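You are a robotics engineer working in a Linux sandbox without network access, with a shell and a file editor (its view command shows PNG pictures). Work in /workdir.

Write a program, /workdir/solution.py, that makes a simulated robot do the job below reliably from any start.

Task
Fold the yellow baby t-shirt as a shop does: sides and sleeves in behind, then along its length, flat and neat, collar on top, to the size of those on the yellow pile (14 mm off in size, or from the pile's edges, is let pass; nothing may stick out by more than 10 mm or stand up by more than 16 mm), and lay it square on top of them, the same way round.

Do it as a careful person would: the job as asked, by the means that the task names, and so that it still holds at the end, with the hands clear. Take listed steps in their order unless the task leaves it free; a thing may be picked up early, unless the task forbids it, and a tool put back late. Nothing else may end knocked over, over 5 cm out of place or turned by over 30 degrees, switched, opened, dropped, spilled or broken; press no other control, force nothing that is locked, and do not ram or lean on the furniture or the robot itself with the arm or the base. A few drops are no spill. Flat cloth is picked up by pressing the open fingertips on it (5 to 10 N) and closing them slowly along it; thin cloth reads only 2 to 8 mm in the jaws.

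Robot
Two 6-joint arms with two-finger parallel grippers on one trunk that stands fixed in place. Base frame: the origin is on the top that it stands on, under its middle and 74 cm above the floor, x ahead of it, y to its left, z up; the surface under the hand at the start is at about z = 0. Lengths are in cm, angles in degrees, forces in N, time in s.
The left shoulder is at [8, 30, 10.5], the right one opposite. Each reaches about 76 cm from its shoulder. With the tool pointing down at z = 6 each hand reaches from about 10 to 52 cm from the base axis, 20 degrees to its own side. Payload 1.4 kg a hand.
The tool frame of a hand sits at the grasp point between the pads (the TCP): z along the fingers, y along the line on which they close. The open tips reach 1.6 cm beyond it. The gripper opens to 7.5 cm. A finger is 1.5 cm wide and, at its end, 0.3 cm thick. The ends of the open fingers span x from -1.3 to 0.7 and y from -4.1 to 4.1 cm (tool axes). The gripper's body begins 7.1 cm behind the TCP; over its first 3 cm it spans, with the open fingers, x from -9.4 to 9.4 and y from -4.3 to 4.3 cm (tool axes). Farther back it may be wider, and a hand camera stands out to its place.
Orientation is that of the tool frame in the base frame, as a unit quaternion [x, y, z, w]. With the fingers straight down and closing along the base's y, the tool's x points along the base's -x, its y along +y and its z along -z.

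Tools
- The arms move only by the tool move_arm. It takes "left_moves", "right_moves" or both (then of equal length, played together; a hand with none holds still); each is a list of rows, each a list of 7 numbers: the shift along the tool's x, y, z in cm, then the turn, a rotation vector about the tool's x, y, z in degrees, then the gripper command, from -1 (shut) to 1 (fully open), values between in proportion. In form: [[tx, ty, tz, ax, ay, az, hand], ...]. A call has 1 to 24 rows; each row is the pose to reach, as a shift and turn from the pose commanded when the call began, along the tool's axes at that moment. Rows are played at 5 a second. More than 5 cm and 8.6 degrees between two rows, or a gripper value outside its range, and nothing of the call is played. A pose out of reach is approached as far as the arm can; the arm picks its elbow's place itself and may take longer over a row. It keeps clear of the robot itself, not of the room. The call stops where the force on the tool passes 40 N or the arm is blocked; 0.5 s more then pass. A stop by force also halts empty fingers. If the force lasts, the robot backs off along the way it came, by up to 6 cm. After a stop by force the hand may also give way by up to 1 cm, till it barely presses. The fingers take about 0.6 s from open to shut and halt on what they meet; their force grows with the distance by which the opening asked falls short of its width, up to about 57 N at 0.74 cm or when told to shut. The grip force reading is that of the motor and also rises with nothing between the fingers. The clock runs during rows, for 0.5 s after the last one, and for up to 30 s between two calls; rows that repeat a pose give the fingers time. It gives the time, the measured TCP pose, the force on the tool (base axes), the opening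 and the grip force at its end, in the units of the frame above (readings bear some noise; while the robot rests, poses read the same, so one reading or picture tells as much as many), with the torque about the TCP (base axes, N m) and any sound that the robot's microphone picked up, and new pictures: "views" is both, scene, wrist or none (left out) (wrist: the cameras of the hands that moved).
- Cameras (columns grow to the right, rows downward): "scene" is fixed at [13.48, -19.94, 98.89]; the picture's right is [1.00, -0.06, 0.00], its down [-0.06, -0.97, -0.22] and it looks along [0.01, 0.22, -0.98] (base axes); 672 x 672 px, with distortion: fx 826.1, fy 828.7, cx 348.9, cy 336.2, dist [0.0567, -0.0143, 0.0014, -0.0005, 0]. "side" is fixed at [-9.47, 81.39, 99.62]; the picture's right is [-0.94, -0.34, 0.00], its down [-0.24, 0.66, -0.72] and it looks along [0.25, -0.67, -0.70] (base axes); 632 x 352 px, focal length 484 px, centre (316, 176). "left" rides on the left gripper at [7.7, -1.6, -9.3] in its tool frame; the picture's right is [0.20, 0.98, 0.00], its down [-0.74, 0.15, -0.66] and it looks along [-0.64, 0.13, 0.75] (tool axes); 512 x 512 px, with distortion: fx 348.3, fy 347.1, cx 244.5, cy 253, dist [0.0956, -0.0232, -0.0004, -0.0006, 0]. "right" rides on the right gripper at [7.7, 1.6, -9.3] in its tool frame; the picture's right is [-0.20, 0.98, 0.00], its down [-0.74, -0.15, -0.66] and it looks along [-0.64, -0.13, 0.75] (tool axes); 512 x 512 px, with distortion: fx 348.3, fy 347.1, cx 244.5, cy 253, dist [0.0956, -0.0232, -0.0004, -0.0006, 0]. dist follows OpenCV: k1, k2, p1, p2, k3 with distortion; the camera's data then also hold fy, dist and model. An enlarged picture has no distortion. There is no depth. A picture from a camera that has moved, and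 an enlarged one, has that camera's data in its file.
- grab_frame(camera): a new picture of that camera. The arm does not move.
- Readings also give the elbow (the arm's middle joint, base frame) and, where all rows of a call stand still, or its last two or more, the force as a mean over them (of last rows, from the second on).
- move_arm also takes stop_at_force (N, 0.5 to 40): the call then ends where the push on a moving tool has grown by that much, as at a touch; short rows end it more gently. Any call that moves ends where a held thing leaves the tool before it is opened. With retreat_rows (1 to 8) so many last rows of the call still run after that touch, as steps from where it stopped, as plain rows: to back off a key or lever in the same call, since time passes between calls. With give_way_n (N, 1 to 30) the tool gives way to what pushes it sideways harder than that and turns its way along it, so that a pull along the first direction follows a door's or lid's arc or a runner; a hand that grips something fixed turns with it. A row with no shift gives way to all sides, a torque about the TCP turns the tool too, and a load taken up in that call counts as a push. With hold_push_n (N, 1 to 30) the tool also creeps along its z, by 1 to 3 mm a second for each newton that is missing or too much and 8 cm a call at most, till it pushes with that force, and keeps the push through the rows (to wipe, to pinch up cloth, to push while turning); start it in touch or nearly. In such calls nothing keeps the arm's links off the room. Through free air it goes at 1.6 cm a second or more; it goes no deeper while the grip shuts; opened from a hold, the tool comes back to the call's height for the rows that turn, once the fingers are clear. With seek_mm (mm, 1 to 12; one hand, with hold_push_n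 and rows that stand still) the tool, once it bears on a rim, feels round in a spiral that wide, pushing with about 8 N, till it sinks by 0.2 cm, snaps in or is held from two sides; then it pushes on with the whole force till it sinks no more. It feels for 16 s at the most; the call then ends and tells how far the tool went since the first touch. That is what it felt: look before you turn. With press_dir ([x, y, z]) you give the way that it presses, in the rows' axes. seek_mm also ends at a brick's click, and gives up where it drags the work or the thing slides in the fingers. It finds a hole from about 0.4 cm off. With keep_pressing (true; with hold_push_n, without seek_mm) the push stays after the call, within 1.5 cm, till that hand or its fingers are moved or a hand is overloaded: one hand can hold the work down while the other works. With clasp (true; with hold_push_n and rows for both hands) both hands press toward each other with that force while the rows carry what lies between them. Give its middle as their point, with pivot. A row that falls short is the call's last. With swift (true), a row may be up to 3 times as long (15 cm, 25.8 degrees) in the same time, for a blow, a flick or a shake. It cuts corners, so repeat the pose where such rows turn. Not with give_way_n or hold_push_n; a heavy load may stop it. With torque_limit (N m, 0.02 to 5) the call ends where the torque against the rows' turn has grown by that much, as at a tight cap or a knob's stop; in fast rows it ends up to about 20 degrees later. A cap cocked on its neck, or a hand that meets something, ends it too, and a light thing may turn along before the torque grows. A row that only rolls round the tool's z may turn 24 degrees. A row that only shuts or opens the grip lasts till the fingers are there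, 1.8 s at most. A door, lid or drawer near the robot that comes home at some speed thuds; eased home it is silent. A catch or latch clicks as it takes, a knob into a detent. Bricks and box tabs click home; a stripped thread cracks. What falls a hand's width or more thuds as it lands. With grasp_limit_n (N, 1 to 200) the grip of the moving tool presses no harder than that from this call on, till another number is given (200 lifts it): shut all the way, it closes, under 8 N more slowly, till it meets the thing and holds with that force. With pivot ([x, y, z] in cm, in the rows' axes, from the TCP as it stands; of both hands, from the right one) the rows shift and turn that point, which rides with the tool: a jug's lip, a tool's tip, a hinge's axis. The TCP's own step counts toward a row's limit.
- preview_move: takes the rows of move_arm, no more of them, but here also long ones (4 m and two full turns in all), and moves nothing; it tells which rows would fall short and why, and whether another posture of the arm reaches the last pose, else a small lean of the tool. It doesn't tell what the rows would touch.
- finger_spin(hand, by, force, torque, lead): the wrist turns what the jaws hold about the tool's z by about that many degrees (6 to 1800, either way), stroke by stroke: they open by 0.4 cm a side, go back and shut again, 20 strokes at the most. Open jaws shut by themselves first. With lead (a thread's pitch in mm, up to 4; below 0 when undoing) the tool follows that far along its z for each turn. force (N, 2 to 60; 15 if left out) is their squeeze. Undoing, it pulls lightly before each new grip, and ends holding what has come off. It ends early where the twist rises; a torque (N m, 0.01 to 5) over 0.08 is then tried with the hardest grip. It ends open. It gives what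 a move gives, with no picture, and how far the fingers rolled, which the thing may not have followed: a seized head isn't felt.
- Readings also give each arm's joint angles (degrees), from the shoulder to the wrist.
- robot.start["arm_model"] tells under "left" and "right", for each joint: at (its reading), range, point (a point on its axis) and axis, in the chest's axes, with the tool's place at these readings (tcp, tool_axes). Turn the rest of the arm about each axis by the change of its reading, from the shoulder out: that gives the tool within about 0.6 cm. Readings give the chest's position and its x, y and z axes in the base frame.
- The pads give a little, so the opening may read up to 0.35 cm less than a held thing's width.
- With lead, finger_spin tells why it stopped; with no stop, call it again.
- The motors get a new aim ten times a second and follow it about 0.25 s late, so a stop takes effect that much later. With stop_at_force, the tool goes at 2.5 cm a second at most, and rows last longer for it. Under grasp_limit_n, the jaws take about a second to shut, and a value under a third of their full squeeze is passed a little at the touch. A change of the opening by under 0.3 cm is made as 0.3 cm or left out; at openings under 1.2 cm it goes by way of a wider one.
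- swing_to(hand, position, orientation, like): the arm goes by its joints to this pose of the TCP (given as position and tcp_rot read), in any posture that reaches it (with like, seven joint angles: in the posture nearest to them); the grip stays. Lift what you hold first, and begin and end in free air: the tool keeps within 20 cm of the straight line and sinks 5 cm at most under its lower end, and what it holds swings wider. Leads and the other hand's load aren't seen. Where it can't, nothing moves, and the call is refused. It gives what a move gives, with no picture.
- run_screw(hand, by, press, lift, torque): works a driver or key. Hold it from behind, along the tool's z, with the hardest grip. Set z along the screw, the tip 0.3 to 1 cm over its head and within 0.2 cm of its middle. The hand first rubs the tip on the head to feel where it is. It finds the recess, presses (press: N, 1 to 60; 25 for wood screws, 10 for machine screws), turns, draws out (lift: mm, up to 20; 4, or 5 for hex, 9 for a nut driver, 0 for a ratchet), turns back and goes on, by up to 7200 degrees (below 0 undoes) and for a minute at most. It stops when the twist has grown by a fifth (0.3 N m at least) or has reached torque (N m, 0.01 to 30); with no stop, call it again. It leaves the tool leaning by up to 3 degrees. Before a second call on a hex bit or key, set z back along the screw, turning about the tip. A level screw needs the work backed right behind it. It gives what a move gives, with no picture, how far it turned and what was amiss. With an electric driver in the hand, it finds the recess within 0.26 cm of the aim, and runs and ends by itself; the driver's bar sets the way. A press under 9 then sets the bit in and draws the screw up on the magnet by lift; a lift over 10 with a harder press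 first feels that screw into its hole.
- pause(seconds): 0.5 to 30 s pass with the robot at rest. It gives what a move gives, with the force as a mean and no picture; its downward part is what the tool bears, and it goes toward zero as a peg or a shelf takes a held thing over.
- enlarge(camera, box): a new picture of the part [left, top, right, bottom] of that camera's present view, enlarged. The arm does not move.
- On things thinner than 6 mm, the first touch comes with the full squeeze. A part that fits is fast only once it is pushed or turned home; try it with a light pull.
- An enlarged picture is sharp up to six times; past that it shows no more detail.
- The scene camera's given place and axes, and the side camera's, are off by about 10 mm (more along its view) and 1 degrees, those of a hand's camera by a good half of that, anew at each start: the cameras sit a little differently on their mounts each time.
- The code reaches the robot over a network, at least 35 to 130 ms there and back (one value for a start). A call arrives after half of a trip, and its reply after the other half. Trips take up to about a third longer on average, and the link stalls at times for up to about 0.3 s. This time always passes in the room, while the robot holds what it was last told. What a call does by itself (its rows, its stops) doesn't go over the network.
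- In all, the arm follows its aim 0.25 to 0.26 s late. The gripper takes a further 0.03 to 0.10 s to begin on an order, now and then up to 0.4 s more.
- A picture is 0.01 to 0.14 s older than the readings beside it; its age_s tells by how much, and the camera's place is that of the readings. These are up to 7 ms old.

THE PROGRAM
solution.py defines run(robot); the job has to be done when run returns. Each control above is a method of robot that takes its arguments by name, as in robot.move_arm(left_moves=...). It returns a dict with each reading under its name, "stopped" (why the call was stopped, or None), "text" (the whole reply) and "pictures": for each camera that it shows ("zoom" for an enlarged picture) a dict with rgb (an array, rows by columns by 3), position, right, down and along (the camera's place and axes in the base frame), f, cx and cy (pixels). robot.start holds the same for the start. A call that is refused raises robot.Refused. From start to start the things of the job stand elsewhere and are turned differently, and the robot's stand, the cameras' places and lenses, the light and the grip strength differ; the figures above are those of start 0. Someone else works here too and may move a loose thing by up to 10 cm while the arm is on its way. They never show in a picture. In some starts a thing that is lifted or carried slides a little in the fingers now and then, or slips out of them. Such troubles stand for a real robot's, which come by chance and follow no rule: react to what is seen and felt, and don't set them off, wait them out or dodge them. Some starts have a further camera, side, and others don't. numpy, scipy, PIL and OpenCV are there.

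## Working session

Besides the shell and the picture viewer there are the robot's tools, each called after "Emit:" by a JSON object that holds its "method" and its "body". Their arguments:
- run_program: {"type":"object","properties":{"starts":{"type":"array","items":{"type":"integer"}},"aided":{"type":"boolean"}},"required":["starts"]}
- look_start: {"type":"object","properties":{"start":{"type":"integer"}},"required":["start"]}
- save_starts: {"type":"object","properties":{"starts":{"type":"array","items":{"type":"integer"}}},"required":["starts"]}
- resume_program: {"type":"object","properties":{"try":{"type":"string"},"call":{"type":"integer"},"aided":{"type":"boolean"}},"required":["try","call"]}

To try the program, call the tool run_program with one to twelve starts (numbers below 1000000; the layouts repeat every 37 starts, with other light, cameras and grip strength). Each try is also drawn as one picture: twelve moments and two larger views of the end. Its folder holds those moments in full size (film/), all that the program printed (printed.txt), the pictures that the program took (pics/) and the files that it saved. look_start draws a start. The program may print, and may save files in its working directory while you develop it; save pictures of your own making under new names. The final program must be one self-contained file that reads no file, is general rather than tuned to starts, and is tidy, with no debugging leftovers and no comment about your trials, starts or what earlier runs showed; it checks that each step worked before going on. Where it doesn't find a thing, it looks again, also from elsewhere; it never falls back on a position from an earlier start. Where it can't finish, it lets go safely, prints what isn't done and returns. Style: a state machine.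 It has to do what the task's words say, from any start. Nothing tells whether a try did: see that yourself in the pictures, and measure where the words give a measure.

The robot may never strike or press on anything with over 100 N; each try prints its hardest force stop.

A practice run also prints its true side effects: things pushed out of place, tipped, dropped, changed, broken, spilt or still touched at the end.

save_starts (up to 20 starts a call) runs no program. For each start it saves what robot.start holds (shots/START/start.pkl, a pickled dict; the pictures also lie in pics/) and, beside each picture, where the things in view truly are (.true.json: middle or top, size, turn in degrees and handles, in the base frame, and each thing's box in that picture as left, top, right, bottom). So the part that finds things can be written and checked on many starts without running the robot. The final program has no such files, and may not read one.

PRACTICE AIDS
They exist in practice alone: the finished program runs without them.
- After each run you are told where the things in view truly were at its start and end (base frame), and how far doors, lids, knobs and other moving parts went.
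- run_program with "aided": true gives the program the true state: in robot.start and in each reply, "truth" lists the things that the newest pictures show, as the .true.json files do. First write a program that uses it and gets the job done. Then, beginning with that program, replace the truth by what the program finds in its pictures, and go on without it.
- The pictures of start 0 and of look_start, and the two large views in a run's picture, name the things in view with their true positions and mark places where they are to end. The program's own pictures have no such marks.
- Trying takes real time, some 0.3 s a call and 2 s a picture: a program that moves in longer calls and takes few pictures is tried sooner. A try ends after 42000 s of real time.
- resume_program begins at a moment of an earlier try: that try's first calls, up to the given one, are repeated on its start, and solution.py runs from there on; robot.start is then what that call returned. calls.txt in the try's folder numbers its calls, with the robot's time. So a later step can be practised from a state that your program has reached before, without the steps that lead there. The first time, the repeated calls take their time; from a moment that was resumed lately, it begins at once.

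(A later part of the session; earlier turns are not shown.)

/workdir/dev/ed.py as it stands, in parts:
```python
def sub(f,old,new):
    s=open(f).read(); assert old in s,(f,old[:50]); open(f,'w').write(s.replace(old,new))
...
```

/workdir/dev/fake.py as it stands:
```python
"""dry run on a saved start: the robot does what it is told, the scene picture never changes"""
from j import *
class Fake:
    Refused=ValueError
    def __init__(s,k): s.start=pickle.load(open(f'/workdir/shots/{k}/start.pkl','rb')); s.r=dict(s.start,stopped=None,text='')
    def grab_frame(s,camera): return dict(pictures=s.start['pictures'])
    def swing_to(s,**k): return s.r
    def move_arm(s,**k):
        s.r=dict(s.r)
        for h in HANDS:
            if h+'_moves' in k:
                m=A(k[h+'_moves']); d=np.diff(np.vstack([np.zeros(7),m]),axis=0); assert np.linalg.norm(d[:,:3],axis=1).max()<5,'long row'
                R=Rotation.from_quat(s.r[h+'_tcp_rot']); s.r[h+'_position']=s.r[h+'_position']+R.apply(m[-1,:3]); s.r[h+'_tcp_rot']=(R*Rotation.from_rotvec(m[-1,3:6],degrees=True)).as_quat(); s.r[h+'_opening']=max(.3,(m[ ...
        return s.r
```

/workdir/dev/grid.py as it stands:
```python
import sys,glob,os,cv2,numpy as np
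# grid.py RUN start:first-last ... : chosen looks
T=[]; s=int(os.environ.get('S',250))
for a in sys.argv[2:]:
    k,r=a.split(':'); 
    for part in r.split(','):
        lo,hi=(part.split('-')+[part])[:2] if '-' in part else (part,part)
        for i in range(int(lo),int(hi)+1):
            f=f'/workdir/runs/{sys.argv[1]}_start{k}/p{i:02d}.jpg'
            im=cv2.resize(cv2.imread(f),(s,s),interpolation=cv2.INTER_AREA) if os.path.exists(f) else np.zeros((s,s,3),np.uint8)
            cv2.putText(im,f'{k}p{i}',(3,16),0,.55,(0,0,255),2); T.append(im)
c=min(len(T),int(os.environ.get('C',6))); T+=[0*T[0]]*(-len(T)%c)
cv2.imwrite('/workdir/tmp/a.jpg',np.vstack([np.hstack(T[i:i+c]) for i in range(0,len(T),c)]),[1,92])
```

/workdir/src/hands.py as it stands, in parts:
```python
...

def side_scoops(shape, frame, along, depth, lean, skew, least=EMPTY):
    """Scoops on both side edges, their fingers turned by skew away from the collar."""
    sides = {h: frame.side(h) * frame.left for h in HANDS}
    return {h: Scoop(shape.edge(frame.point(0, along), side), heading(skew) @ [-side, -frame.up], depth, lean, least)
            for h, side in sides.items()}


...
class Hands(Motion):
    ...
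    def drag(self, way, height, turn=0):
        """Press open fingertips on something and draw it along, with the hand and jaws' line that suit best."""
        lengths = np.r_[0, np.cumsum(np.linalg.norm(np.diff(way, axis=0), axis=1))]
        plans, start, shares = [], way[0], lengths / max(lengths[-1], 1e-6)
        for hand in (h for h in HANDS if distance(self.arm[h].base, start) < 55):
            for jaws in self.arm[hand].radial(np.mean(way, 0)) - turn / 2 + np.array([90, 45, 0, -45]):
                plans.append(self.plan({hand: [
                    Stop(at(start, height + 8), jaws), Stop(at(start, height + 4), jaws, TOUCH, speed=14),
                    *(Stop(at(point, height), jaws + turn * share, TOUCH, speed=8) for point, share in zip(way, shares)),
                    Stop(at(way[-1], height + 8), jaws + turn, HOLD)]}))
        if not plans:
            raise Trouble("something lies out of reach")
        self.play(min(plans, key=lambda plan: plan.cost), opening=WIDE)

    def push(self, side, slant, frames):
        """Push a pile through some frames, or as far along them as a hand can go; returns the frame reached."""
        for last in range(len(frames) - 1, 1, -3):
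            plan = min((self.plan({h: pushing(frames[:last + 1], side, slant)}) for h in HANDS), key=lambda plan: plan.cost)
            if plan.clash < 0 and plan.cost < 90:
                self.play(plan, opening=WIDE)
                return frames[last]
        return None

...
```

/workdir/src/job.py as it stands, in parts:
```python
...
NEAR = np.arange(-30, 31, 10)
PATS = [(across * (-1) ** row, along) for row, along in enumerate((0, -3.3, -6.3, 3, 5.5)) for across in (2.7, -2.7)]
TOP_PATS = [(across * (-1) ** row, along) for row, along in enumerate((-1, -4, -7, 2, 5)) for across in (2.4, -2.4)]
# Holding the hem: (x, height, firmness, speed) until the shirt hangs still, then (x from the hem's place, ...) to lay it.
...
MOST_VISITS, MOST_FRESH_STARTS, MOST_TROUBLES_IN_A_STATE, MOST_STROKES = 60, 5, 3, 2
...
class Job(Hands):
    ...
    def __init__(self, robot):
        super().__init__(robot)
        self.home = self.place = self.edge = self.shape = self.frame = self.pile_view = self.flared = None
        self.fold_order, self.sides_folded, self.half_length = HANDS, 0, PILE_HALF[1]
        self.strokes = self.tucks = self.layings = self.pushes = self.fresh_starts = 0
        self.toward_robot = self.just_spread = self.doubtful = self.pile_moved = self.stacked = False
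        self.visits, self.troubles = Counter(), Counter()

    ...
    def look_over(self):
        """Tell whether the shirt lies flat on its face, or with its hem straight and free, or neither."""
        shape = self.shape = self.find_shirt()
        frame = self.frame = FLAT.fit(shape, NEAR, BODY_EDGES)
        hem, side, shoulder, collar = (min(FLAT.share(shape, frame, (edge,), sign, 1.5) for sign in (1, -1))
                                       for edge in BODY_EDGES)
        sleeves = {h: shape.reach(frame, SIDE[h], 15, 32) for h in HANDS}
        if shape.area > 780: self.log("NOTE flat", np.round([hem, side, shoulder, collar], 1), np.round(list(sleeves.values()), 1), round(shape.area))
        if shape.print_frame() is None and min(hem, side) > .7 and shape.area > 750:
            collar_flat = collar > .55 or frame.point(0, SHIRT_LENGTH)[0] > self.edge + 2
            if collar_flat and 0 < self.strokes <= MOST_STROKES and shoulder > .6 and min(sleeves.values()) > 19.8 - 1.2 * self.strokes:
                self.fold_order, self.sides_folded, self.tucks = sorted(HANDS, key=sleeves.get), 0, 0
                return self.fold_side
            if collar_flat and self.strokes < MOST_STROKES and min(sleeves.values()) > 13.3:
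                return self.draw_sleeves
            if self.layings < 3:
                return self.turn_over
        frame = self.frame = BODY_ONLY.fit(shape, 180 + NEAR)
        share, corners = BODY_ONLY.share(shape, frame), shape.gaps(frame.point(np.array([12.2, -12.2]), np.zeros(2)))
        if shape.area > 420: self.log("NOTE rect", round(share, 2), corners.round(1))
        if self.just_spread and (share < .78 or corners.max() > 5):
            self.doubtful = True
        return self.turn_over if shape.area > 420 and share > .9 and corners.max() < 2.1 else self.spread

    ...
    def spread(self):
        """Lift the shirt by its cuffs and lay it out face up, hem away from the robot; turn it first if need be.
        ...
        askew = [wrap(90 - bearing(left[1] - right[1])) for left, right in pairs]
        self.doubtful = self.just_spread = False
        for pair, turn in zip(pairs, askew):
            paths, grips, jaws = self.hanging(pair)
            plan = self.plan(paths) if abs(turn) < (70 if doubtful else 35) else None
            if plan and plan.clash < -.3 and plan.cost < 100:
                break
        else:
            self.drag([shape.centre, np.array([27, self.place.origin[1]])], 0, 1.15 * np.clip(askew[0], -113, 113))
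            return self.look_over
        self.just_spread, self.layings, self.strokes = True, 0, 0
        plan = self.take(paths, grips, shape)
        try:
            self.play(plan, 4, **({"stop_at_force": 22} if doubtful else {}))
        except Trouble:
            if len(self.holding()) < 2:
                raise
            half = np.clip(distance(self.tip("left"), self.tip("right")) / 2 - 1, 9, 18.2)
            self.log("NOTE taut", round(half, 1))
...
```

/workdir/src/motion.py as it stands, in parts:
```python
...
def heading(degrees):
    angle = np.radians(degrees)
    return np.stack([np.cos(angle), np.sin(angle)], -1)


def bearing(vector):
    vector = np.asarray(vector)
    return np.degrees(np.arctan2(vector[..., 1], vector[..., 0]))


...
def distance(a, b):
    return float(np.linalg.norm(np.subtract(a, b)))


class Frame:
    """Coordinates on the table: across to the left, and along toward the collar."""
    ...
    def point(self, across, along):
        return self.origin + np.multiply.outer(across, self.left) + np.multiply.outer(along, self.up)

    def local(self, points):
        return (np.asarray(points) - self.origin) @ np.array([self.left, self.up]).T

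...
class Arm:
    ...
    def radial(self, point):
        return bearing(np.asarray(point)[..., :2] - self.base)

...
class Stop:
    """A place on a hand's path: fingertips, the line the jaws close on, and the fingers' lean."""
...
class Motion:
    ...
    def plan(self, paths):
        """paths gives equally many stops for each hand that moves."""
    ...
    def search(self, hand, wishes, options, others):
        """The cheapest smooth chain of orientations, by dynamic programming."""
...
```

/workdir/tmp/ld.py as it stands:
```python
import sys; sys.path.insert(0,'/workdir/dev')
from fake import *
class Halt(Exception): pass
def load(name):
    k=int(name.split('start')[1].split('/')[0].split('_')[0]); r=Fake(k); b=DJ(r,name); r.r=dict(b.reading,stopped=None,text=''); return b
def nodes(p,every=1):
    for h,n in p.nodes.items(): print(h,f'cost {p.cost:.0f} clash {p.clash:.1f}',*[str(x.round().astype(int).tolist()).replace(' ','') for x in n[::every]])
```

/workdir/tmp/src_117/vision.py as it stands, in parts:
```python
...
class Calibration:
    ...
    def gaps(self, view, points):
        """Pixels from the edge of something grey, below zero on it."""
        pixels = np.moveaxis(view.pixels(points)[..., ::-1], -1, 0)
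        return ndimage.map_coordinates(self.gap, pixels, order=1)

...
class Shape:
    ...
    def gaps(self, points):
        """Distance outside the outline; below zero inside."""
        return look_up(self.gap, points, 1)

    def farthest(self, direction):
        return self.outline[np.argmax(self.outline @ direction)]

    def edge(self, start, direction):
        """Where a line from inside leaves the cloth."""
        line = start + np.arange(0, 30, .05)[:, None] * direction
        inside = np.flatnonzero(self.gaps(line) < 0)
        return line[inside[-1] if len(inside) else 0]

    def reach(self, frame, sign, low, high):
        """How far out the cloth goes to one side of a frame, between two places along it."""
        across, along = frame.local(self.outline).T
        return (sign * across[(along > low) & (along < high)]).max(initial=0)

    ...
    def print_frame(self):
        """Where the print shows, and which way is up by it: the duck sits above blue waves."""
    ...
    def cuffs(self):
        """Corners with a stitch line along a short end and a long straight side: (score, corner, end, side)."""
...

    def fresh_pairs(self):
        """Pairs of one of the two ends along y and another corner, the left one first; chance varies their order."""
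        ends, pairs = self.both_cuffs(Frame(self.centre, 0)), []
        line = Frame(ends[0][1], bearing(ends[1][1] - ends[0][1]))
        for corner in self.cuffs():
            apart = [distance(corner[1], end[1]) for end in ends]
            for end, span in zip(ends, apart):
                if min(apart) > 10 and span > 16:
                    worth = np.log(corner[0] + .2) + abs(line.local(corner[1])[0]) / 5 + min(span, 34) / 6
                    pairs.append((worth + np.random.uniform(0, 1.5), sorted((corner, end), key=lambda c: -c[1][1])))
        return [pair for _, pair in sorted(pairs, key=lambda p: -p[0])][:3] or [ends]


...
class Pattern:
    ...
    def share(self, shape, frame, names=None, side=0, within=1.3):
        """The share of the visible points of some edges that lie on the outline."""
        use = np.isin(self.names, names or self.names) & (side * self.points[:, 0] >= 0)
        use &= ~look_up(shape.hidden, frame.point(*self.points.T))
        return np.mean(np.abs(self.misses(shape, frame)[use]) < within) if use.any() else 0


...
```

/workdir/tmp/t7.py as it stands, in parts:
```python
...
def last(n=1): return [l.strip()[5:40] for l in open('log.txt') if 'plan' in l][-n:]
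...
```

View /workdir/tmp/a.jpg

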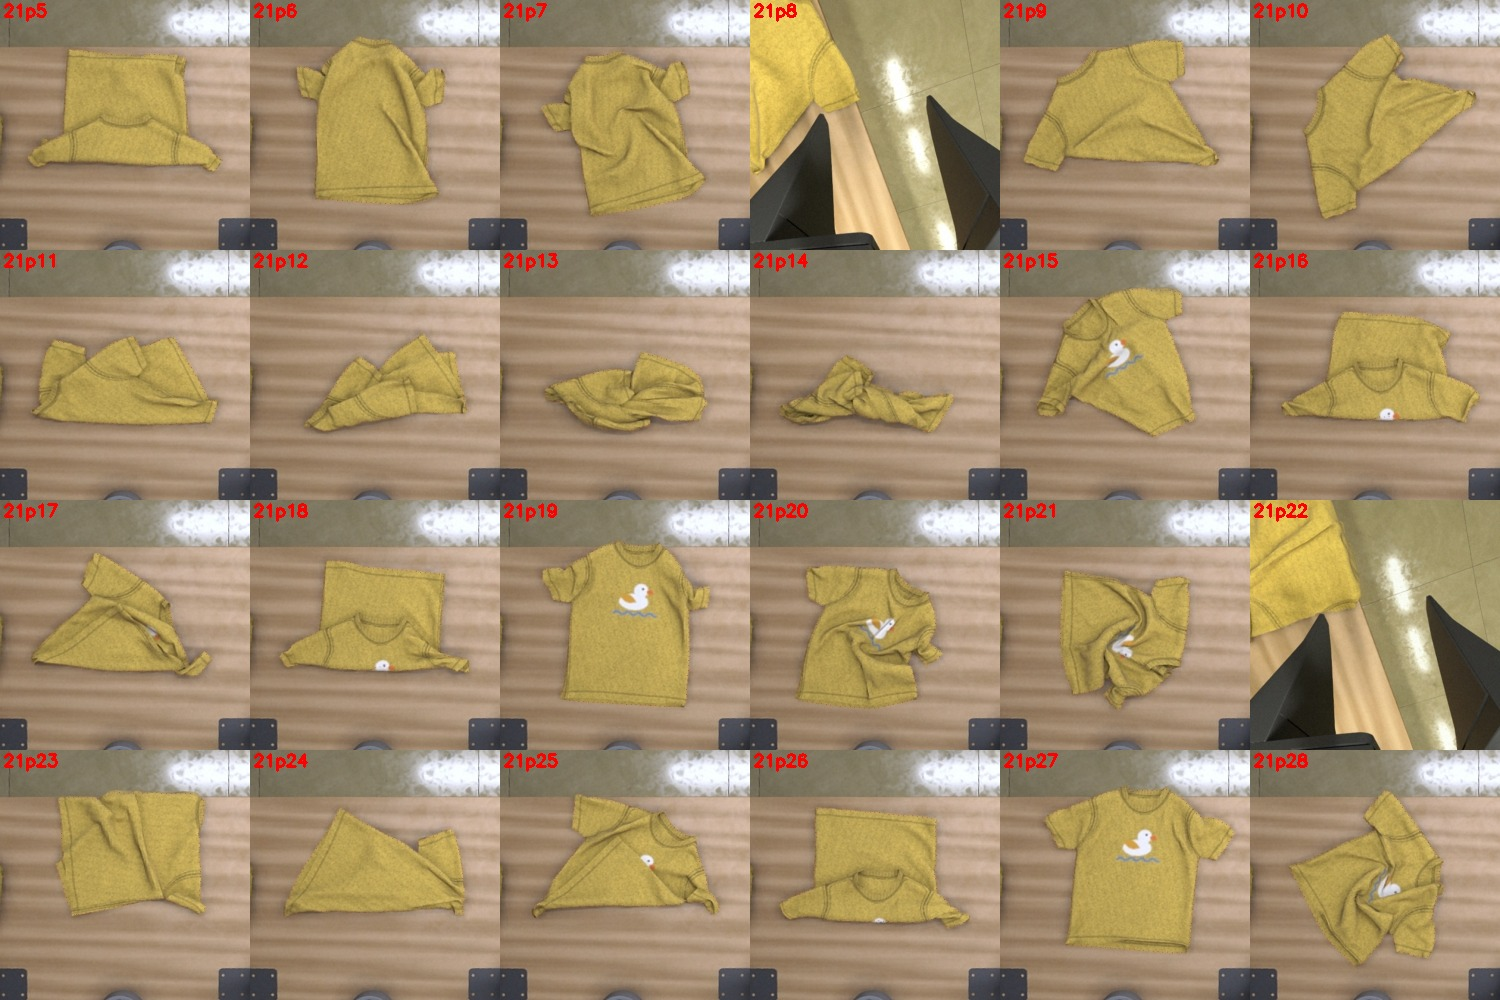

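```bash
cd /workdir; for k in 4 12 17 6; do echo -n "$k: "; grep -n "SHIRT\|STATE\|TROUBLE" runs/117_start$k/log.txt | awk '{printf "%s ", ($1~/STATE/)? substr($2,1,6) : $2}' | sed 's/look_o //g; s/check_ //g' | cut -c1-520; echo; done;  S=200 C=8 python3 dev/grid.py 117 4:1-13 21:1-4 6:2-7 36:2-5,15-19
```

```text
4: learn_ survey survey 1 spread 2 spread 3 spread stopped 4 spread 5 spread 6 spread 7 spread 8 spread 9 spread 10 spread 11 turn_o 12 turn_o 13 draw_s 14 draw_s 15 fold_s 16 fold_s 17 press_ fold_l 18 19 press 20 turn_p 21 turn_p 22 turn_p 23 turn_p 24 fetch_ fetch_ fetch_ stack 25 the turn_p 27 the start_ put_ba put_ba the put_ba the put_ba the put_ba the give_u 

12: learn_ survey survey 1 spread 2 spread 3 turn_o 4 draw_s 5 draw_s 6 turn_o 7 draw_s 8 draw_s 9 turn_o 10 draw_s 11 draw_s 12 spread 13 spread 14 turn_o 15 draw_s 16 draw_s 17 fold_s 18 fold_s 19 press_ forced start_ survey 20 spread 21 spread 22 spread 23 spread 24 spread 25 spread 26 spread 27 turn_o 28 draw_s 29 fold_s 

17: learn_ survey survey 1 spread 2 spread 3 turn_o 4 draw_s 6 turn_o 8 draw_s 10 draw_s 12 turn_o 14 draw_s 16 draw_s 18 spread 20 turn_o 22 draw_s 24 draw_s 26 fold_s 28 fold_s 29 press_ fold_l 30 31 press_ fold_l 32 33 press 34 turn_p forced start_ survey 35 spread 36 spread 37 spread stopped 38 spread 40 spread 41 turn_o 42 spread 43 spread 44 spread 45 spread 46 spread 47 turn_o 48 draw_s 50 draw_s 52 turn_o 54 draw_s 56 draw_s 

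6: learn_ survey 6 spread 7 spread 8 spread 9 spread 10 turn_o 11 draw_s 12 turn_o 13 draw_s 14 fold_s 15 fold_s 16 press_ fold_l 17 18 press 19 turn_p 20 turn_p 21 fetch_ fetch_ stack 23 the turn_p 25 fetch_ stack 26 stopped the start_ take_o put_ba put_ba put_ba no put_ba no put_ba no put_ba no give_u 
```

View /workdir/tmp/a.jpg

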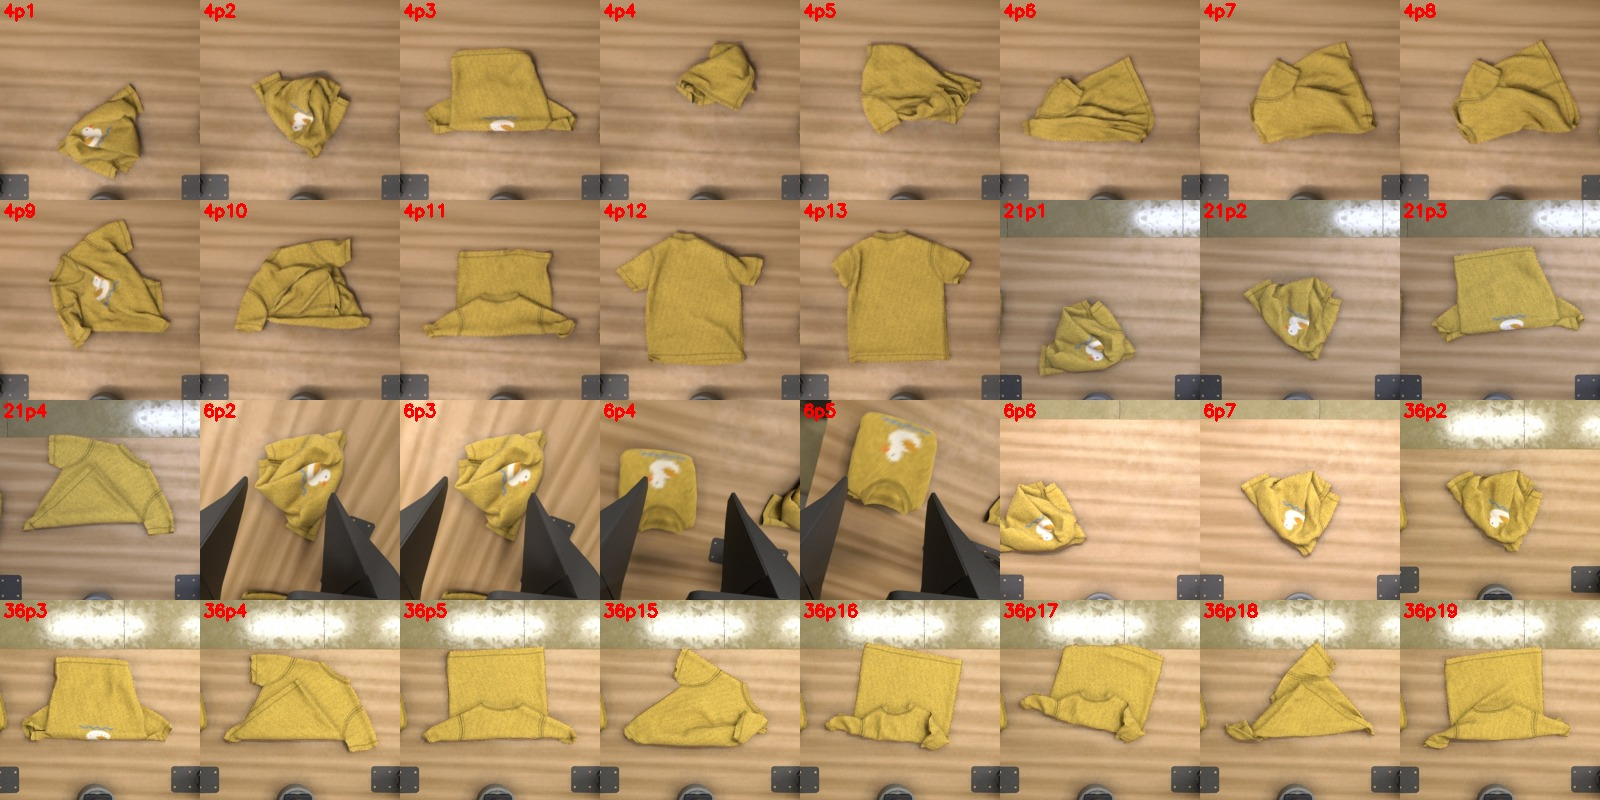

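```bash
cd /workdir; for r in runs/11[356]_start*; do echo -n "${r#runs/} "; awk '/^STATE/{st=$2; if(st=="spread"||st=="turn_over")printf "%s ", substr(st,1,1); if(st=="fold_side")exit} /^SHIRT/{printf "p%s:%s ",$2,$3} /^NOTE rect/{printf "[%s %s %s %s] ",$3,$4,$5,$6}' $r/log.txt | tr -s ' ' | cut -c1-260; echo; done
```

```text
113_start17 p1:315 s p2:328 s p4:596 [1.0 [0.5 0.6] ] t p6:858 [0.71 [ 2.6 -0.2]] s p7:641 [1.0 [0.2 0.1] ] t p8:869 [0.74 [0.3 4.3] ] s p9:712 [0.7 [1.4 3.3] ] s p10:755 [0.67 [1.6 3.2] ] s p11:720 [0.71 [1.2 3.6] ] s p12:757 [0.7 [0.9 4.2] ] s p13:736 [0.72 [1.1 3.8] ] 

113_start20 p1:321 s p2:327 s p3:624 [0.99 [0.1 0.4] ] t p4:896 [0.68 [0.4 2.2] ] s p5:651 [1.0 [0.2 0.2] ] t p6:860 [0.78 [0.7 3.1] ] s p7:650 [1.0 [-0. 0.8] ] t p8:844 [0.71 [0.1 2.3] ] s p9:668 [1.0 [0.2 0.2] ] t p10:918 

113_start23 p1:313 s p2:326 s p3:611 [0.99 [-0.2 1.1] ] t p4:906 

113_start26 p1:329 s p2:343 s p4:617 [1.0 [0.6 0.5] ] t p6:884 [0.74 [ 3.5 -0.1]] s p8:647 [1.0 [0.5 0.3] ] t p10:924 [0.72 [4.2 0.1] ] s p12:677 [1.0 [0.1 0.2] ] t p14:342 s p16:344 s p18:569 [0.65 [5.1 0.9] ] s p19:560 [0.88 [-0. 0.7] ] s p20:479 [0.66 [4.5 0.3] ] s p22

113_start27 p1:313 s p2:329 s p3:586 [0.84 [2.2 2. ]] s p4:617 [0.94 [2. 0.5] ] s p5:651 [1.0 [0.1 0.1] ] t p6:916 

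113_start28 p1:314 s p2:327 s p3:602 [0.84 [2.1 1.3] ] s p4:634 [1.0 [0.8 0.5] ] t p5:895 

113_start31 p4:324 s p5:334 s p7:569 [0.97 [0.6 1.6] ] s p9:578 [0.97 [1.5 0.3] ] s p10:637 [1.0 [0.3 0.1] ] t p11:912 

113_start33 p1:325 s p2:350 s p4:633 [0.99 [0.1 0.9] ] t p6:962 

115_start17 p1:315 s p2:328 s p3:606 [0.97 [1.3 0.6] ] s p4:675 [0.66 [0.6 2.9] ] s p6:660 [0.69 [0.4 2.8] ] s p7:646 [1.0 [0.2 0.6] ] t p9:868 p11:888 p13:907 

115_start20 p1:321 s p2:327 s p3:594 [0.79 [3.7 0.3] ] s p4:643 [0.68 [3.1 0.3] ] s p5:636 [1.0 [0.5 0. ]] t p6:819 [0.76 [ 3.6 -0.1]] s p7:768 [0.72 [0.6 4.7] ] s p8:763 [0.76 [0.6 4.7] ] s p9:702 [0.6 [0.2 3.4] ] s p10:480 [0.62 [4.9 0.1] ] s p11:365 s p12:340 s p13:345

115_start23 p1:313 s p2:326 s p3:615 [0.99 [1. 0.6] ] t p4:820 [0.78 [0.4 4. ]] s p5:757 [0.76 [0.4 4.3] ] s p6:653 [0.65 [0.2 3. ]] s p7:644 [0.66 [0.1 3.2] ] s p8:642 [1.0 [-0.1 0.4] ] t p9:919 p10:952 

115_start26 p1:329 s p2:343 s p3:633 [0.98 [0.1 1.3] ] s p4:642 [0.96 [0.1 1.4] ] s p6:669 [1.0 [-0.1 0.6] ] t p8:964 p10:981 

115_start27 p1:313 s p2:331 s p3:596 [0.96 [1.2 1.7] ] s p4:640 [1.0 [1. 1.1] ] t p5:850 p6:881 

115_start28 p1:314 s p2:326 s p3:621 [0.99 [0.1 0.5] ] t p4:881 p5:911 

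115_start33 p1:325 s p2:350 s p4:634 [0.99 [0.6 0.5] ] t p6:905 p8:962 

115_start36 p1:310 s p2:316 s p3:322 s p5:601 [0.93 [0.3 2. ]] s p6:619 [0.97 [0.4 1.7] ] s p7:635 [1.0 [0.3 1. ]] t p9:852 p10:885 [0.82 [ 8.1 -0.4]] s p11:665 [1.0 [0. 0.4] ] t p12:820 [0.87 [7.9 0.3] ] s p13:646 [1.0 [-0.2 0.2] ] t p15:804 [0.81 [0.5 1.9] ] s p16:635 [

116_start0 p3:315 s p4:323 s p5:596 [0.81 [2.5 0.5] ] s p6:621 [1.0 [0.5 0.3] ] t p7:899 p8:912 

116_start20 p1:321 s p2:327 s p3:620 [0.99 [0.8 0.4] ] t p4:891 p5:909 

116_start22 p1:308 s p2:320 s p3:596 [0.96 [0.3 1.8] ] t p5:882 p7:910 

116_start23 p1:313 s p2:325 s p3:616 [0.97 [0.6 1.2] ] t p4:869 p5:896 

116_start26 p1:329 s p2:343 s p4:632 [1.0 [0.2 0.7] ] t p6:932 p8:950 

116_start28 p1:314 s p2:326 s p3:617 [0.96 [0.5 1.7] ] t p4:867 p5:905 

116_start31 p4:324 s p5:333 s p6:616 [0.97 [0.5 1. ]] t p7:863 p8:872 p9:867 t p10:874 p11:871 p13:869 

116_start33 p1:325 s p2:347 s p4:637 [0.93 [1.6 0.5] ] t p5:795 [0.87 [0.3 4.3] ] s p7:638 [1.0 [1.2 0.5] ] t p9:823 p11:893 
```

```bash
cd /workdir; cat > tmp/e23.py <<'E'
from ld import *
import glob,re
R=[]
for f in sorted(glob.glob('/workdir/runs/11[3567]_start*/*.pkl')):
    if not re.search(r'/(spread|turn_over)_\d+',f): continue
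    try: d=pickle.load(open(f,'rb'))
    except Exception as e: continue
    sh=d.get('shape')
    if not d.get('just_spread') or sh is None or sh.area<420: continue
    l,r=sh.farthest(A([0,1.])),sh.farthest(A([0,-1.])); F=Frame((l+r)/2,bearing(l-r)-90)
    P=F.local(GRID[sh.mask]); far=P[P[:,1]>6]
    sym=np.mean(sh.gaps(F.point(-far[:,0],far[:,1]))<1.5) if len(far) else 0
    body=np.mean(sh.gaps(F.point(*np.meshgrid(np.linspace(-8,8,9),np.linspace(3,17,8))).reshape(-1,2))<0)
    out=np.mean(np.abs(far[:,0])>14.5) if len(far) else 1
    im=cv2.imread(os.path.dirname(f)+f"/p{d['n']:02d}.jpg")
    R.append((sym*body-3*out,sym,body,out,f[14:].split('/')[0].replace('_start','_'),d['n']))
R.sort(reverse=True); print(len(R))
T=[]
for sc,sym,body,out,nm,n in R[int(sys.argv[1]):int(sys.argv[2])]:
    fs=[f"/workdir/runs/{nm.replace('_','_start')}/p{n:02d}.jpg"]; im=cv2.imread(fs[0]); im=cv2.resize(im[40:-60,20:-20],(150,126),interpolation=cv2.INTER_AREA)
    cv2.putText(im,f'{sym:.2f} {body:.2f} {out:.2f}',(2,12),0,.42,(0,0,255),1); T.append(im)
T+=[0*T[0]]*(-len(T)%10); cv2.imwrite('/workdir/tmp/a.jpg',np.vstack([np.hstack(T[i:i+10]) for i in range(0,len(T),10)]))
E
cd tmp/dry && PYTHONPATH=$PYTHONPATH:/workdir/tmp python3 ../e23.py 50 120; cp ../a.jpg ../b.jpg; cd /workdir; S=220 C=7 python3 dev/grid.py 117 12:4-13,15-17 17:8,10,12,14,16,18,22,24
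```

```text
70
```

View /workdir/tmp/b.jpg

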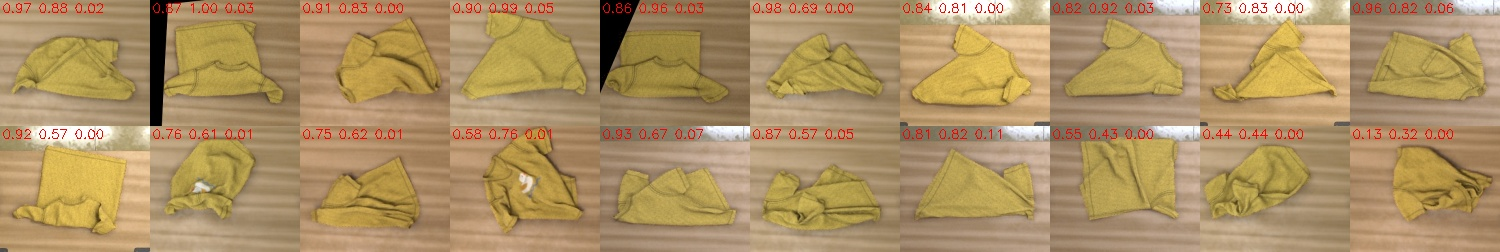

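View /workdir/tmp/a.jpg

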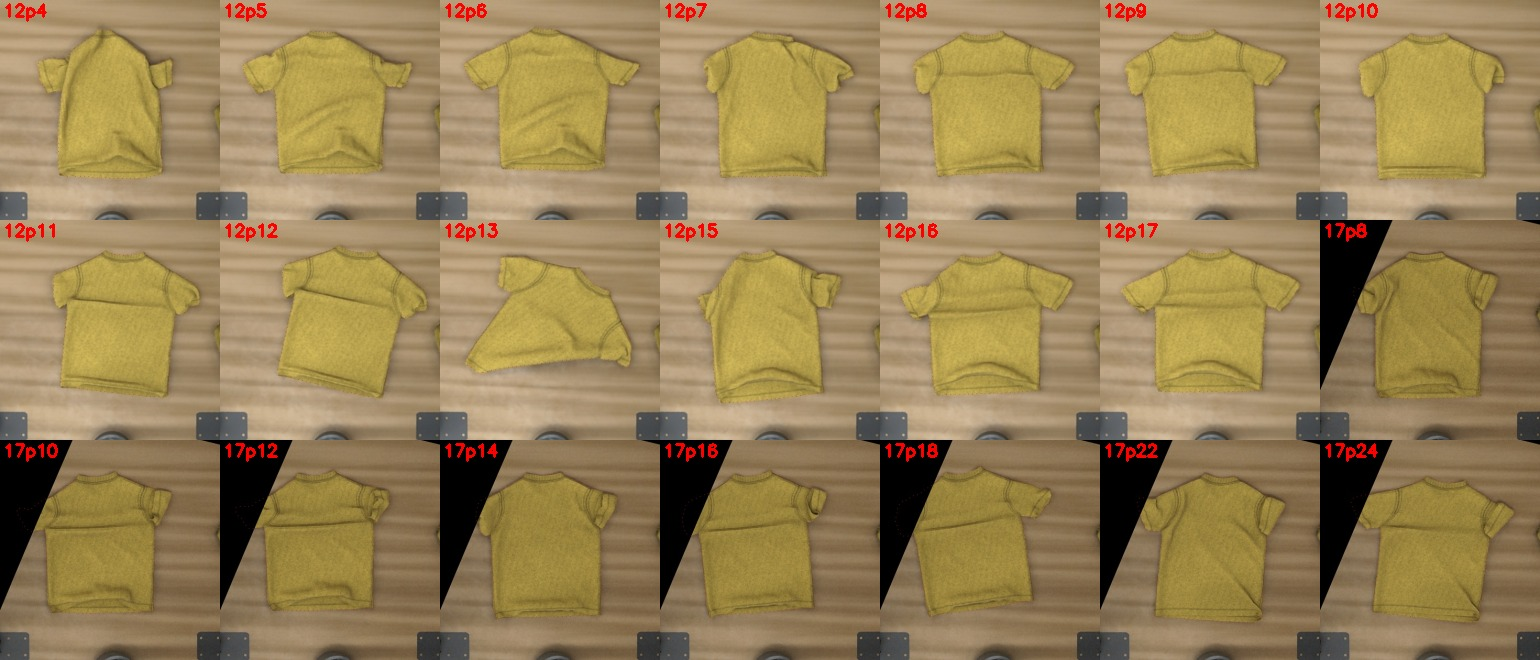

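```bash
cd /workdir; python3 - <<'E'
s=open('tmp/e23.py').read()
s=s.replace("    im=cv2.imread(os.path.dirname","    H=np.array([F.local(sh.edge(F.point(a,4),F.up))[1] for a in np.arange(-7,7.1,1)]); line=np.polyfit(np.arange(-7,7.1,1),H,1); sym=np.abs(H-np.polyval(line,np.arange(-7,7.1,1))).max(); body=abs(line[0]); out=H.min()\n    im=cv2.imread(os.path.dirname")
s=s.replace("R.append((sym*body-3*out,","R.append((-max(sym/1.,body/.3,17/max(out,1)),")
open('tmp/e23.py','w').write(s)
E
cd tmp/dry && PYTHONPATH=$PYTHONPATH:/workdir/tmp python3 ../e23.py 20 70
```

```text
70
```

View /workdir/tmp/a.jpg

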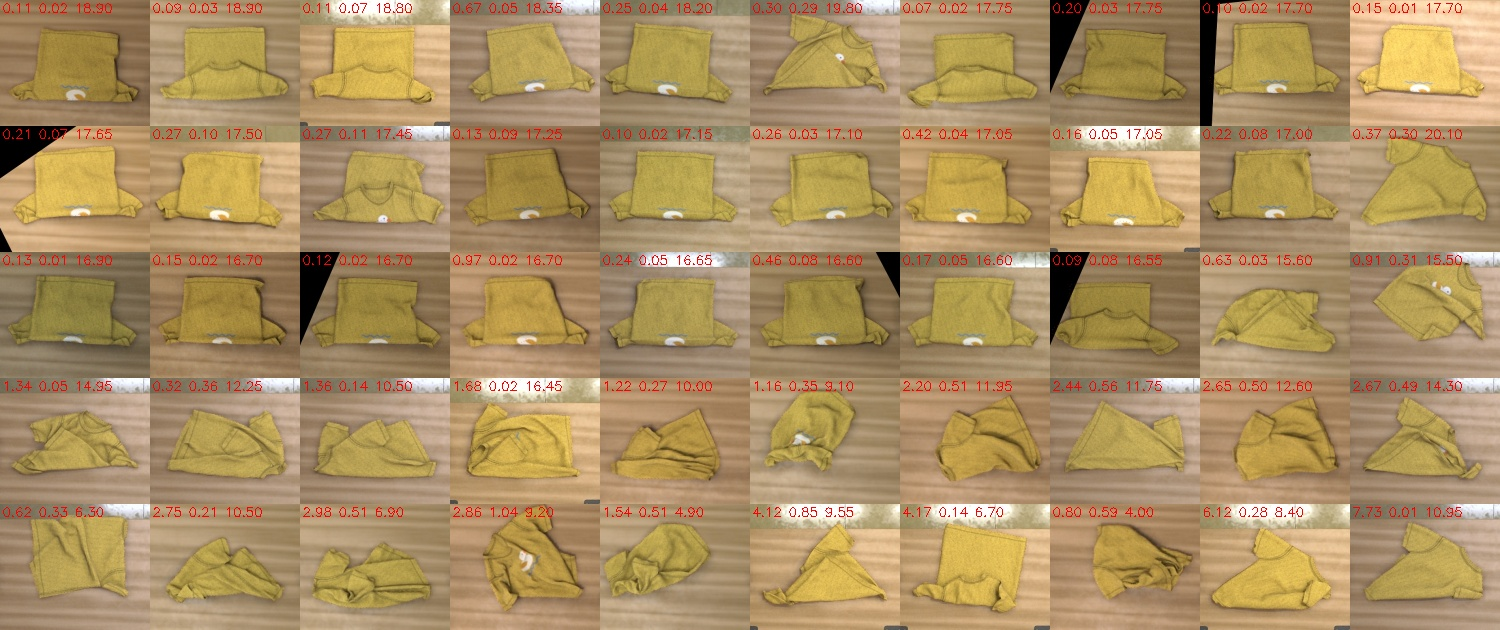

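```bash
cd /workdir && cat > tmp/ed4.py <<'E'
import sys; sys.path.insert(0,'/workdir/dev')
from ed import *
sub(V,'''    def fresh_pairs(self):''','''    def hung_square(self):
        """Whether a straight hem lies well beyond the line between the two ends, as after hanging from the cuffs."""
        left, right = (self.farthest(heading(way)) for way in (90, -90))
        line, across = Frame((left + right) / 2, bearing(left - right) - 90), np.arange(-6, 7)
        far = np.array([line.local(self.edge(line.point(place, 4), line.up))[1] for place in across])
        fit = np.polyfit(across, far, 1)
        return far.min() > 16 and abs(fit[0]) < .2 and np.abs(far - np.polyval(fit, across)).max() < .9

    def fresh_pairs(self):''')
sub(J,"        if self.just_spread and (share < .78 or corners.max() > 5):\n","        if self.just_spread and (share < .78 or corners.max() > 5) and not shape.hung_square():\n")
sub(J,'''            if collar_flat and 0 < self.strokes <= MOST_STROKES and shoulder > .6 and min(sleeves.values()) > 19.8 - 1.2 * self.strokes:
''','''            sleeves_out = min(sleeves.values()) > 20.3 - 1.2 * self.strokes - .5 * self.layings
            if collar_flat and sleeves_out and shoulder > .6 and 0 < self.strokes <= MOST_STROKES:
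''')
sub(J,'''            if self.layings < 3:
                return self.turn_over
''','''        if face_down and 0 < self.layings < 3 and hem > .6 and side > .4:
            return self.turn_over
''')
sub(J,'''        if shape.print_frame() is None and min(hem, side) > .7 and shape.area > 750:
''','''        face_down = shape.print_frame() is None and shape.area > 720
        if face_down and min(hem, side) > .7:
''')
sub(J,'''            self.drag([shape.centre, np.array([27, self.place.origin[1]])], 0, 1.15 * np.clip(askew[0], -113, 113))
            return self.look_over
''','''            middle = np.array([27, self.place.origin[1]])
            if shape.area > 560:
                self.turn_spread(shape, middle, np.clip(askew[0], -95, 95))
            else:
                self.drag([shape.centre, middle], 0, 1.15 * np.clip(askew[0], -113, 113))
            return self.look_over
''')
sub(H,'''    def push(self, side, slant, frames):''','''    def turn_spread(self, shape, middle, turn):
        """Press both hands on spread-out cloth, far apart, and turn it while drawing its middle to a place."""
        paths = {}
        for hand in HANDS:
            way = 90 * SIDE[hand] - turn / 2
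            radius = np.clip(distance(shape.edge(shape.centre, heading(way)), shape.centre) - 3, 7, 11.5)
            jaws = self.arm[hand].radial(middle) + 90 - turn / 2
            paths[hand] = rubbing([(shape.centre + share * (middle - shape.centre) + radius * heading(way + share * turn),
                                    jaws + share * turn) for share in np.linspace(0, 1, 5)], -.3)
        self.go(paths, opening=5)

''' '''    def push(self, side, slant, frames):''')
sub(H,'''                plans.append(self.plan({hand: [
                    Stop(at(start, height + 8), jaws), Stop(at(start, height + 4), jaws, TOUCH, speed=14),
                    *(Stop(at(point, height), jaws + turn * share, TOUCH, speed=8) for point, share in zip(way, shares)),
                    Stop(at(way[-1], height + 8), jaws + turn, HOLD)]}))
''','''                plans.append(self.plan({hand: rubbing(list(zip(way, jaws + turn * shares)), height)}))
''')
sub(H,'''def side_scoops(''','''def rubbing(poses, height):
    """A path on which the fingertips come down, press along some poses (place, jaws' line) and go up again."""
    (start, first), (end, last) = poses[0], poses[-1]
    return [Stop(at(start, height + 8), first), Stop(at(start, height + 4), first, TOUCH, speed=14),
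            *(Stop(at(point, height), jaws, TOUCH, speed=8) for point, jaws in poses),
            Stop(at(end, height + 8), last, HOLD)]


def side_scoops(''')
sub(J,"PATS = [(across * (-1) ** row, along) for row, along in enumerate((0, -3.3, -6.3, 3, 5.5)) for across in (2.7, -2.7)]\nTOP","PATS = [(2.7, -3.3), (-2.7, -3.3), (-2.7, -6.3), (2.7, -6.3)]\nTOP")
E
python3 tmp/ed4.py; sed -n '/def look_over/,/def hang(/p' src/job.py; cat > tmp/d17.py <<'E'
from ld import *
import glob,re
# what look_over now decides on each shape that a run saw
for k in sys.argv[2].split(','):
    fs=sorted(glob.glob(f'/workdir/runs/{sys.argv[1]}_start{k}/*.pkl'),key=lambda f:int(re.findall(r'_(\d+)\.pkl',f)[0])); out=[]
    for f,g in zip(fs,fs[1:]):
        if 'look_over' not in f: continue
        b=load(f[14:-4]); d=pickle.load(open(g,'rb')); b.find_shirt=lambda:d['shape']; r=b.look_over(); was=g.split('/')[-1][:6]
        s=f"p{d['n']}:{r.__name__[:6]}{'?'*b.doubtful}"
        if r.__name__[:6]!=was or b.doubtful!=d['doubtful']: out.append(s+f"(was {was}{'?'*d['doubtful']})")
        if r.__name__=='spread' and d['shape'].area>560 and k=='21':
            b.confirm=lambda s:None; b.offset=lambda h,s:np.zeros(2); b.pinch=lambda g:None; t=b.turn_spread; b.turn_spread=lambda *a:(t(*a),out.append(f"{s} turn {a[2]:.0f} {b.last.cost:.0f} {b.last.clash:.1f}"))
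            try: b.spread()
            except Trouble as e: out.append(s+str(e))
    print(k,*out)
E
cd tmp/dry && export PYTHONPATH=$PYTHONPATH:/workdir/tmp; python3 ../d17.py 117 21 > o1.txt & python3 ../d17.py 117 1,4,6,12,16,17,36; wait; cat o1.txt
```

```text
    def look_over(self):
        """Tell whether the shirt lies flat on its face, or with its hem straight and free, or neither."""
        shape = self.shape = self.find_shirt()
        frame = self.frame = FLAT.fit(shape, NEAR, BODY_EDGES)
        hem, side, shoulder, collar = (min(FLAT.share(shape, frame, (edge,), sign, 1.5) for sign in (1, -1))
                                       for edge in BODY_EDGES)
        sleeves = {h: shape.reach(frame, SIDE[h], 15, 32) for h in HANDS}
        if shape.area > 780: self.log("NOTE flat", np.round([hem, side, shoulder, collar], 1), np.round(list(sleeves.values()), 1), round(shape.area))
        face_down = shape.print_frame() is None and shape.area > 720
        if face_down and min(hem, side) > .7:
            collar_flat = collar > .55 or frame.point(0, SHIRT_LENGTH)[0] > self.edge + 2
            sleeves_out = min(sleeves.values()) > 20.3 - 1.2 * self.strokes - .5 * self.layings
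            if collar_flat and sleeves_out and shoulder > .6 and 0 < self.strokes <= MOST_STROKES:
                self.fold_order, self.sides_folded, self.tucks = sorted(HANDS, key=sleeves.get), 0, 0
                return self.fold_side
            if collar_flat and self.strokes < MOST_STROKES and min(sleeves.values()) > 13.3:
                return self.draw_sleeves
        if face_down and 0 < self.layings < 3 and hem > .6 and side > .4:
            return self.turn_over
        frame = self.frame = BODY_ONLY.fit(shape, 180 + NEAR)
        share, corners = BODY_ONLY.share(shape, frame), shape.gaps(frame.point(np.array([12.2, -12.2]), np.zeros(2)))
        if shape.area > 420: self.log("NOTE rect", round(share, 2), corners.round(1))
        if self.just_spread and (share < .78 or corners.max() > 5) and not shape.hung_square():
            self.doubtful = True
        return self.turn_over if shape.area > 420 and share > .9 and corners.max() < 2.1 else self.spread

    def hang(self, hand, half, jaws):
1
4 p3:spread(was spread?) p10:spread(was spread?)
6 p8:spread(was spread?)
12 p12:fold_s(was spread)
16
17 p18:fold_s(was spread) p56:fold_s(was draw_s)
36 p3:spread(was spread?) p4:spread(was spread?) p11:fold_s(was draw_s) p38:spread(was spread?)
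21 p3:spread(was spread?) p4:spread(was spread?) p6:spread turn 42 50 -1.0 p9:spread(was spread?) p9:spread turn 1 12 -2.4 p16:spread(was spread?) p19:spread turn -95 13 -1.4 p20:spread turn -95 11 -1.3 p27:spread turn -95 13 -1.5 p28:spread turn -80 11 -1.0 p36:spread turn 95 13 -1.4 p37:spread turn 89 26 -0.9 p38:spread turn 37 11 -1.2 p42:turn_o(was end_42)
```

```bash
cd /workdir/tmp/dry && export PYTHONPATH=$PYTHONPATH:/workdir/tmp; cat > ../e24.py <<'E'
from ld import *
import glob,re
for f in sorted(glob.glob('/workdir/runs/11[3567]_start*/spread_*.pkl')):
    d=pickle.load(open(f,'rb')); s=d.get('shape')
    if not d.get('just_spread') or s.area<420: continue
    left, right = (s.farthest(heading(way)) for way in (90, -90))
    line, across = Frame((left + right) / 2, bearing(left - right) - 90), np.arange(-6, 7)
    far = np.array([line.local(s.edge(line.point(place, 4), line.up))[1] for place in across]); fit = np.polyfit(across, far, 1)
    w=[s.reach(line,g,8,30) for g in (1,-1)]
    if far.min()>15 and abs(fit[0])<.3: print(f[14:].split('/')[0],d['n'],round(far.min(),1),round(fit[0],2),np.abs(far-np.polyval(fit,across)).max().round(1),np.round(w),end=' | ')
d=pickle.load(open('/workdir/runs/117_start21/spread_108.pkl','rb')); s=d['shape']; F=FLAT.fit(s,NEAR,BODY_EDGES); print(s.area,[[round(FLAT.share(s,F,(e,),g,1.5),1) for g in (1,-1)] for e in BODY_EDGES])
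E
python3 ../e24.py | sed 's/np.float64//g; s/_start/_/g'
```

```text
116_0 5 17.4 -0.08 0.1 [13. 12.] | 117_12 26 15.8 0.04 0.4 [16. 14.] | 117_17 40 22.3 -0.03 0.2 [11. 14.] | 117_17 46 20.7 -0.25 0.1 [15. 14.] | 117_21 9 22.5 -0.19 0.3 [17. 15.] | 117_21 15 22.9 -0.24 0.7 [14. 14.] | 117_21 16 17.6 0.12 0.2 [10. 15.] | 117_21 25 20.1 0.29 0.2 [14. 16.] | 117_21 31 17.0 0.23 3.4 [ 9. 17.] | 117_21 34 15.2 -0.08 1.0 [14. 14.] | 117_21 3 18.4 -0.07 0.3 [14. 11.] | 117_21 4 21.8 0.19 0.3 [14. 17.] | 117_36 38 21.5 -0.06 0.2 [16. 15.] | 117_36 39 16.5 -0.08 1.5 [16. 15.] | 117_36 3 17.1 0.05 0.2 [12. 10.] | 117_36 4 19.7 0.16 0.4 [14. 16.] | 117_4 10 19.6 -0.16 0.1 [15. 13.] | 117_4 3 17.4 0.0 0.5 [13. 11.] | 117_6 8 17.7 -0.01 0.2 [13. 11.] | 117_6 9 21.6 -0.21 0.3 [17. 15.] | 768.6800000000002 [[(1.0), (1.0)], [(1.0), (0.3)], [(0.8), (0.0)], [(1.0), (1.0)]]
```

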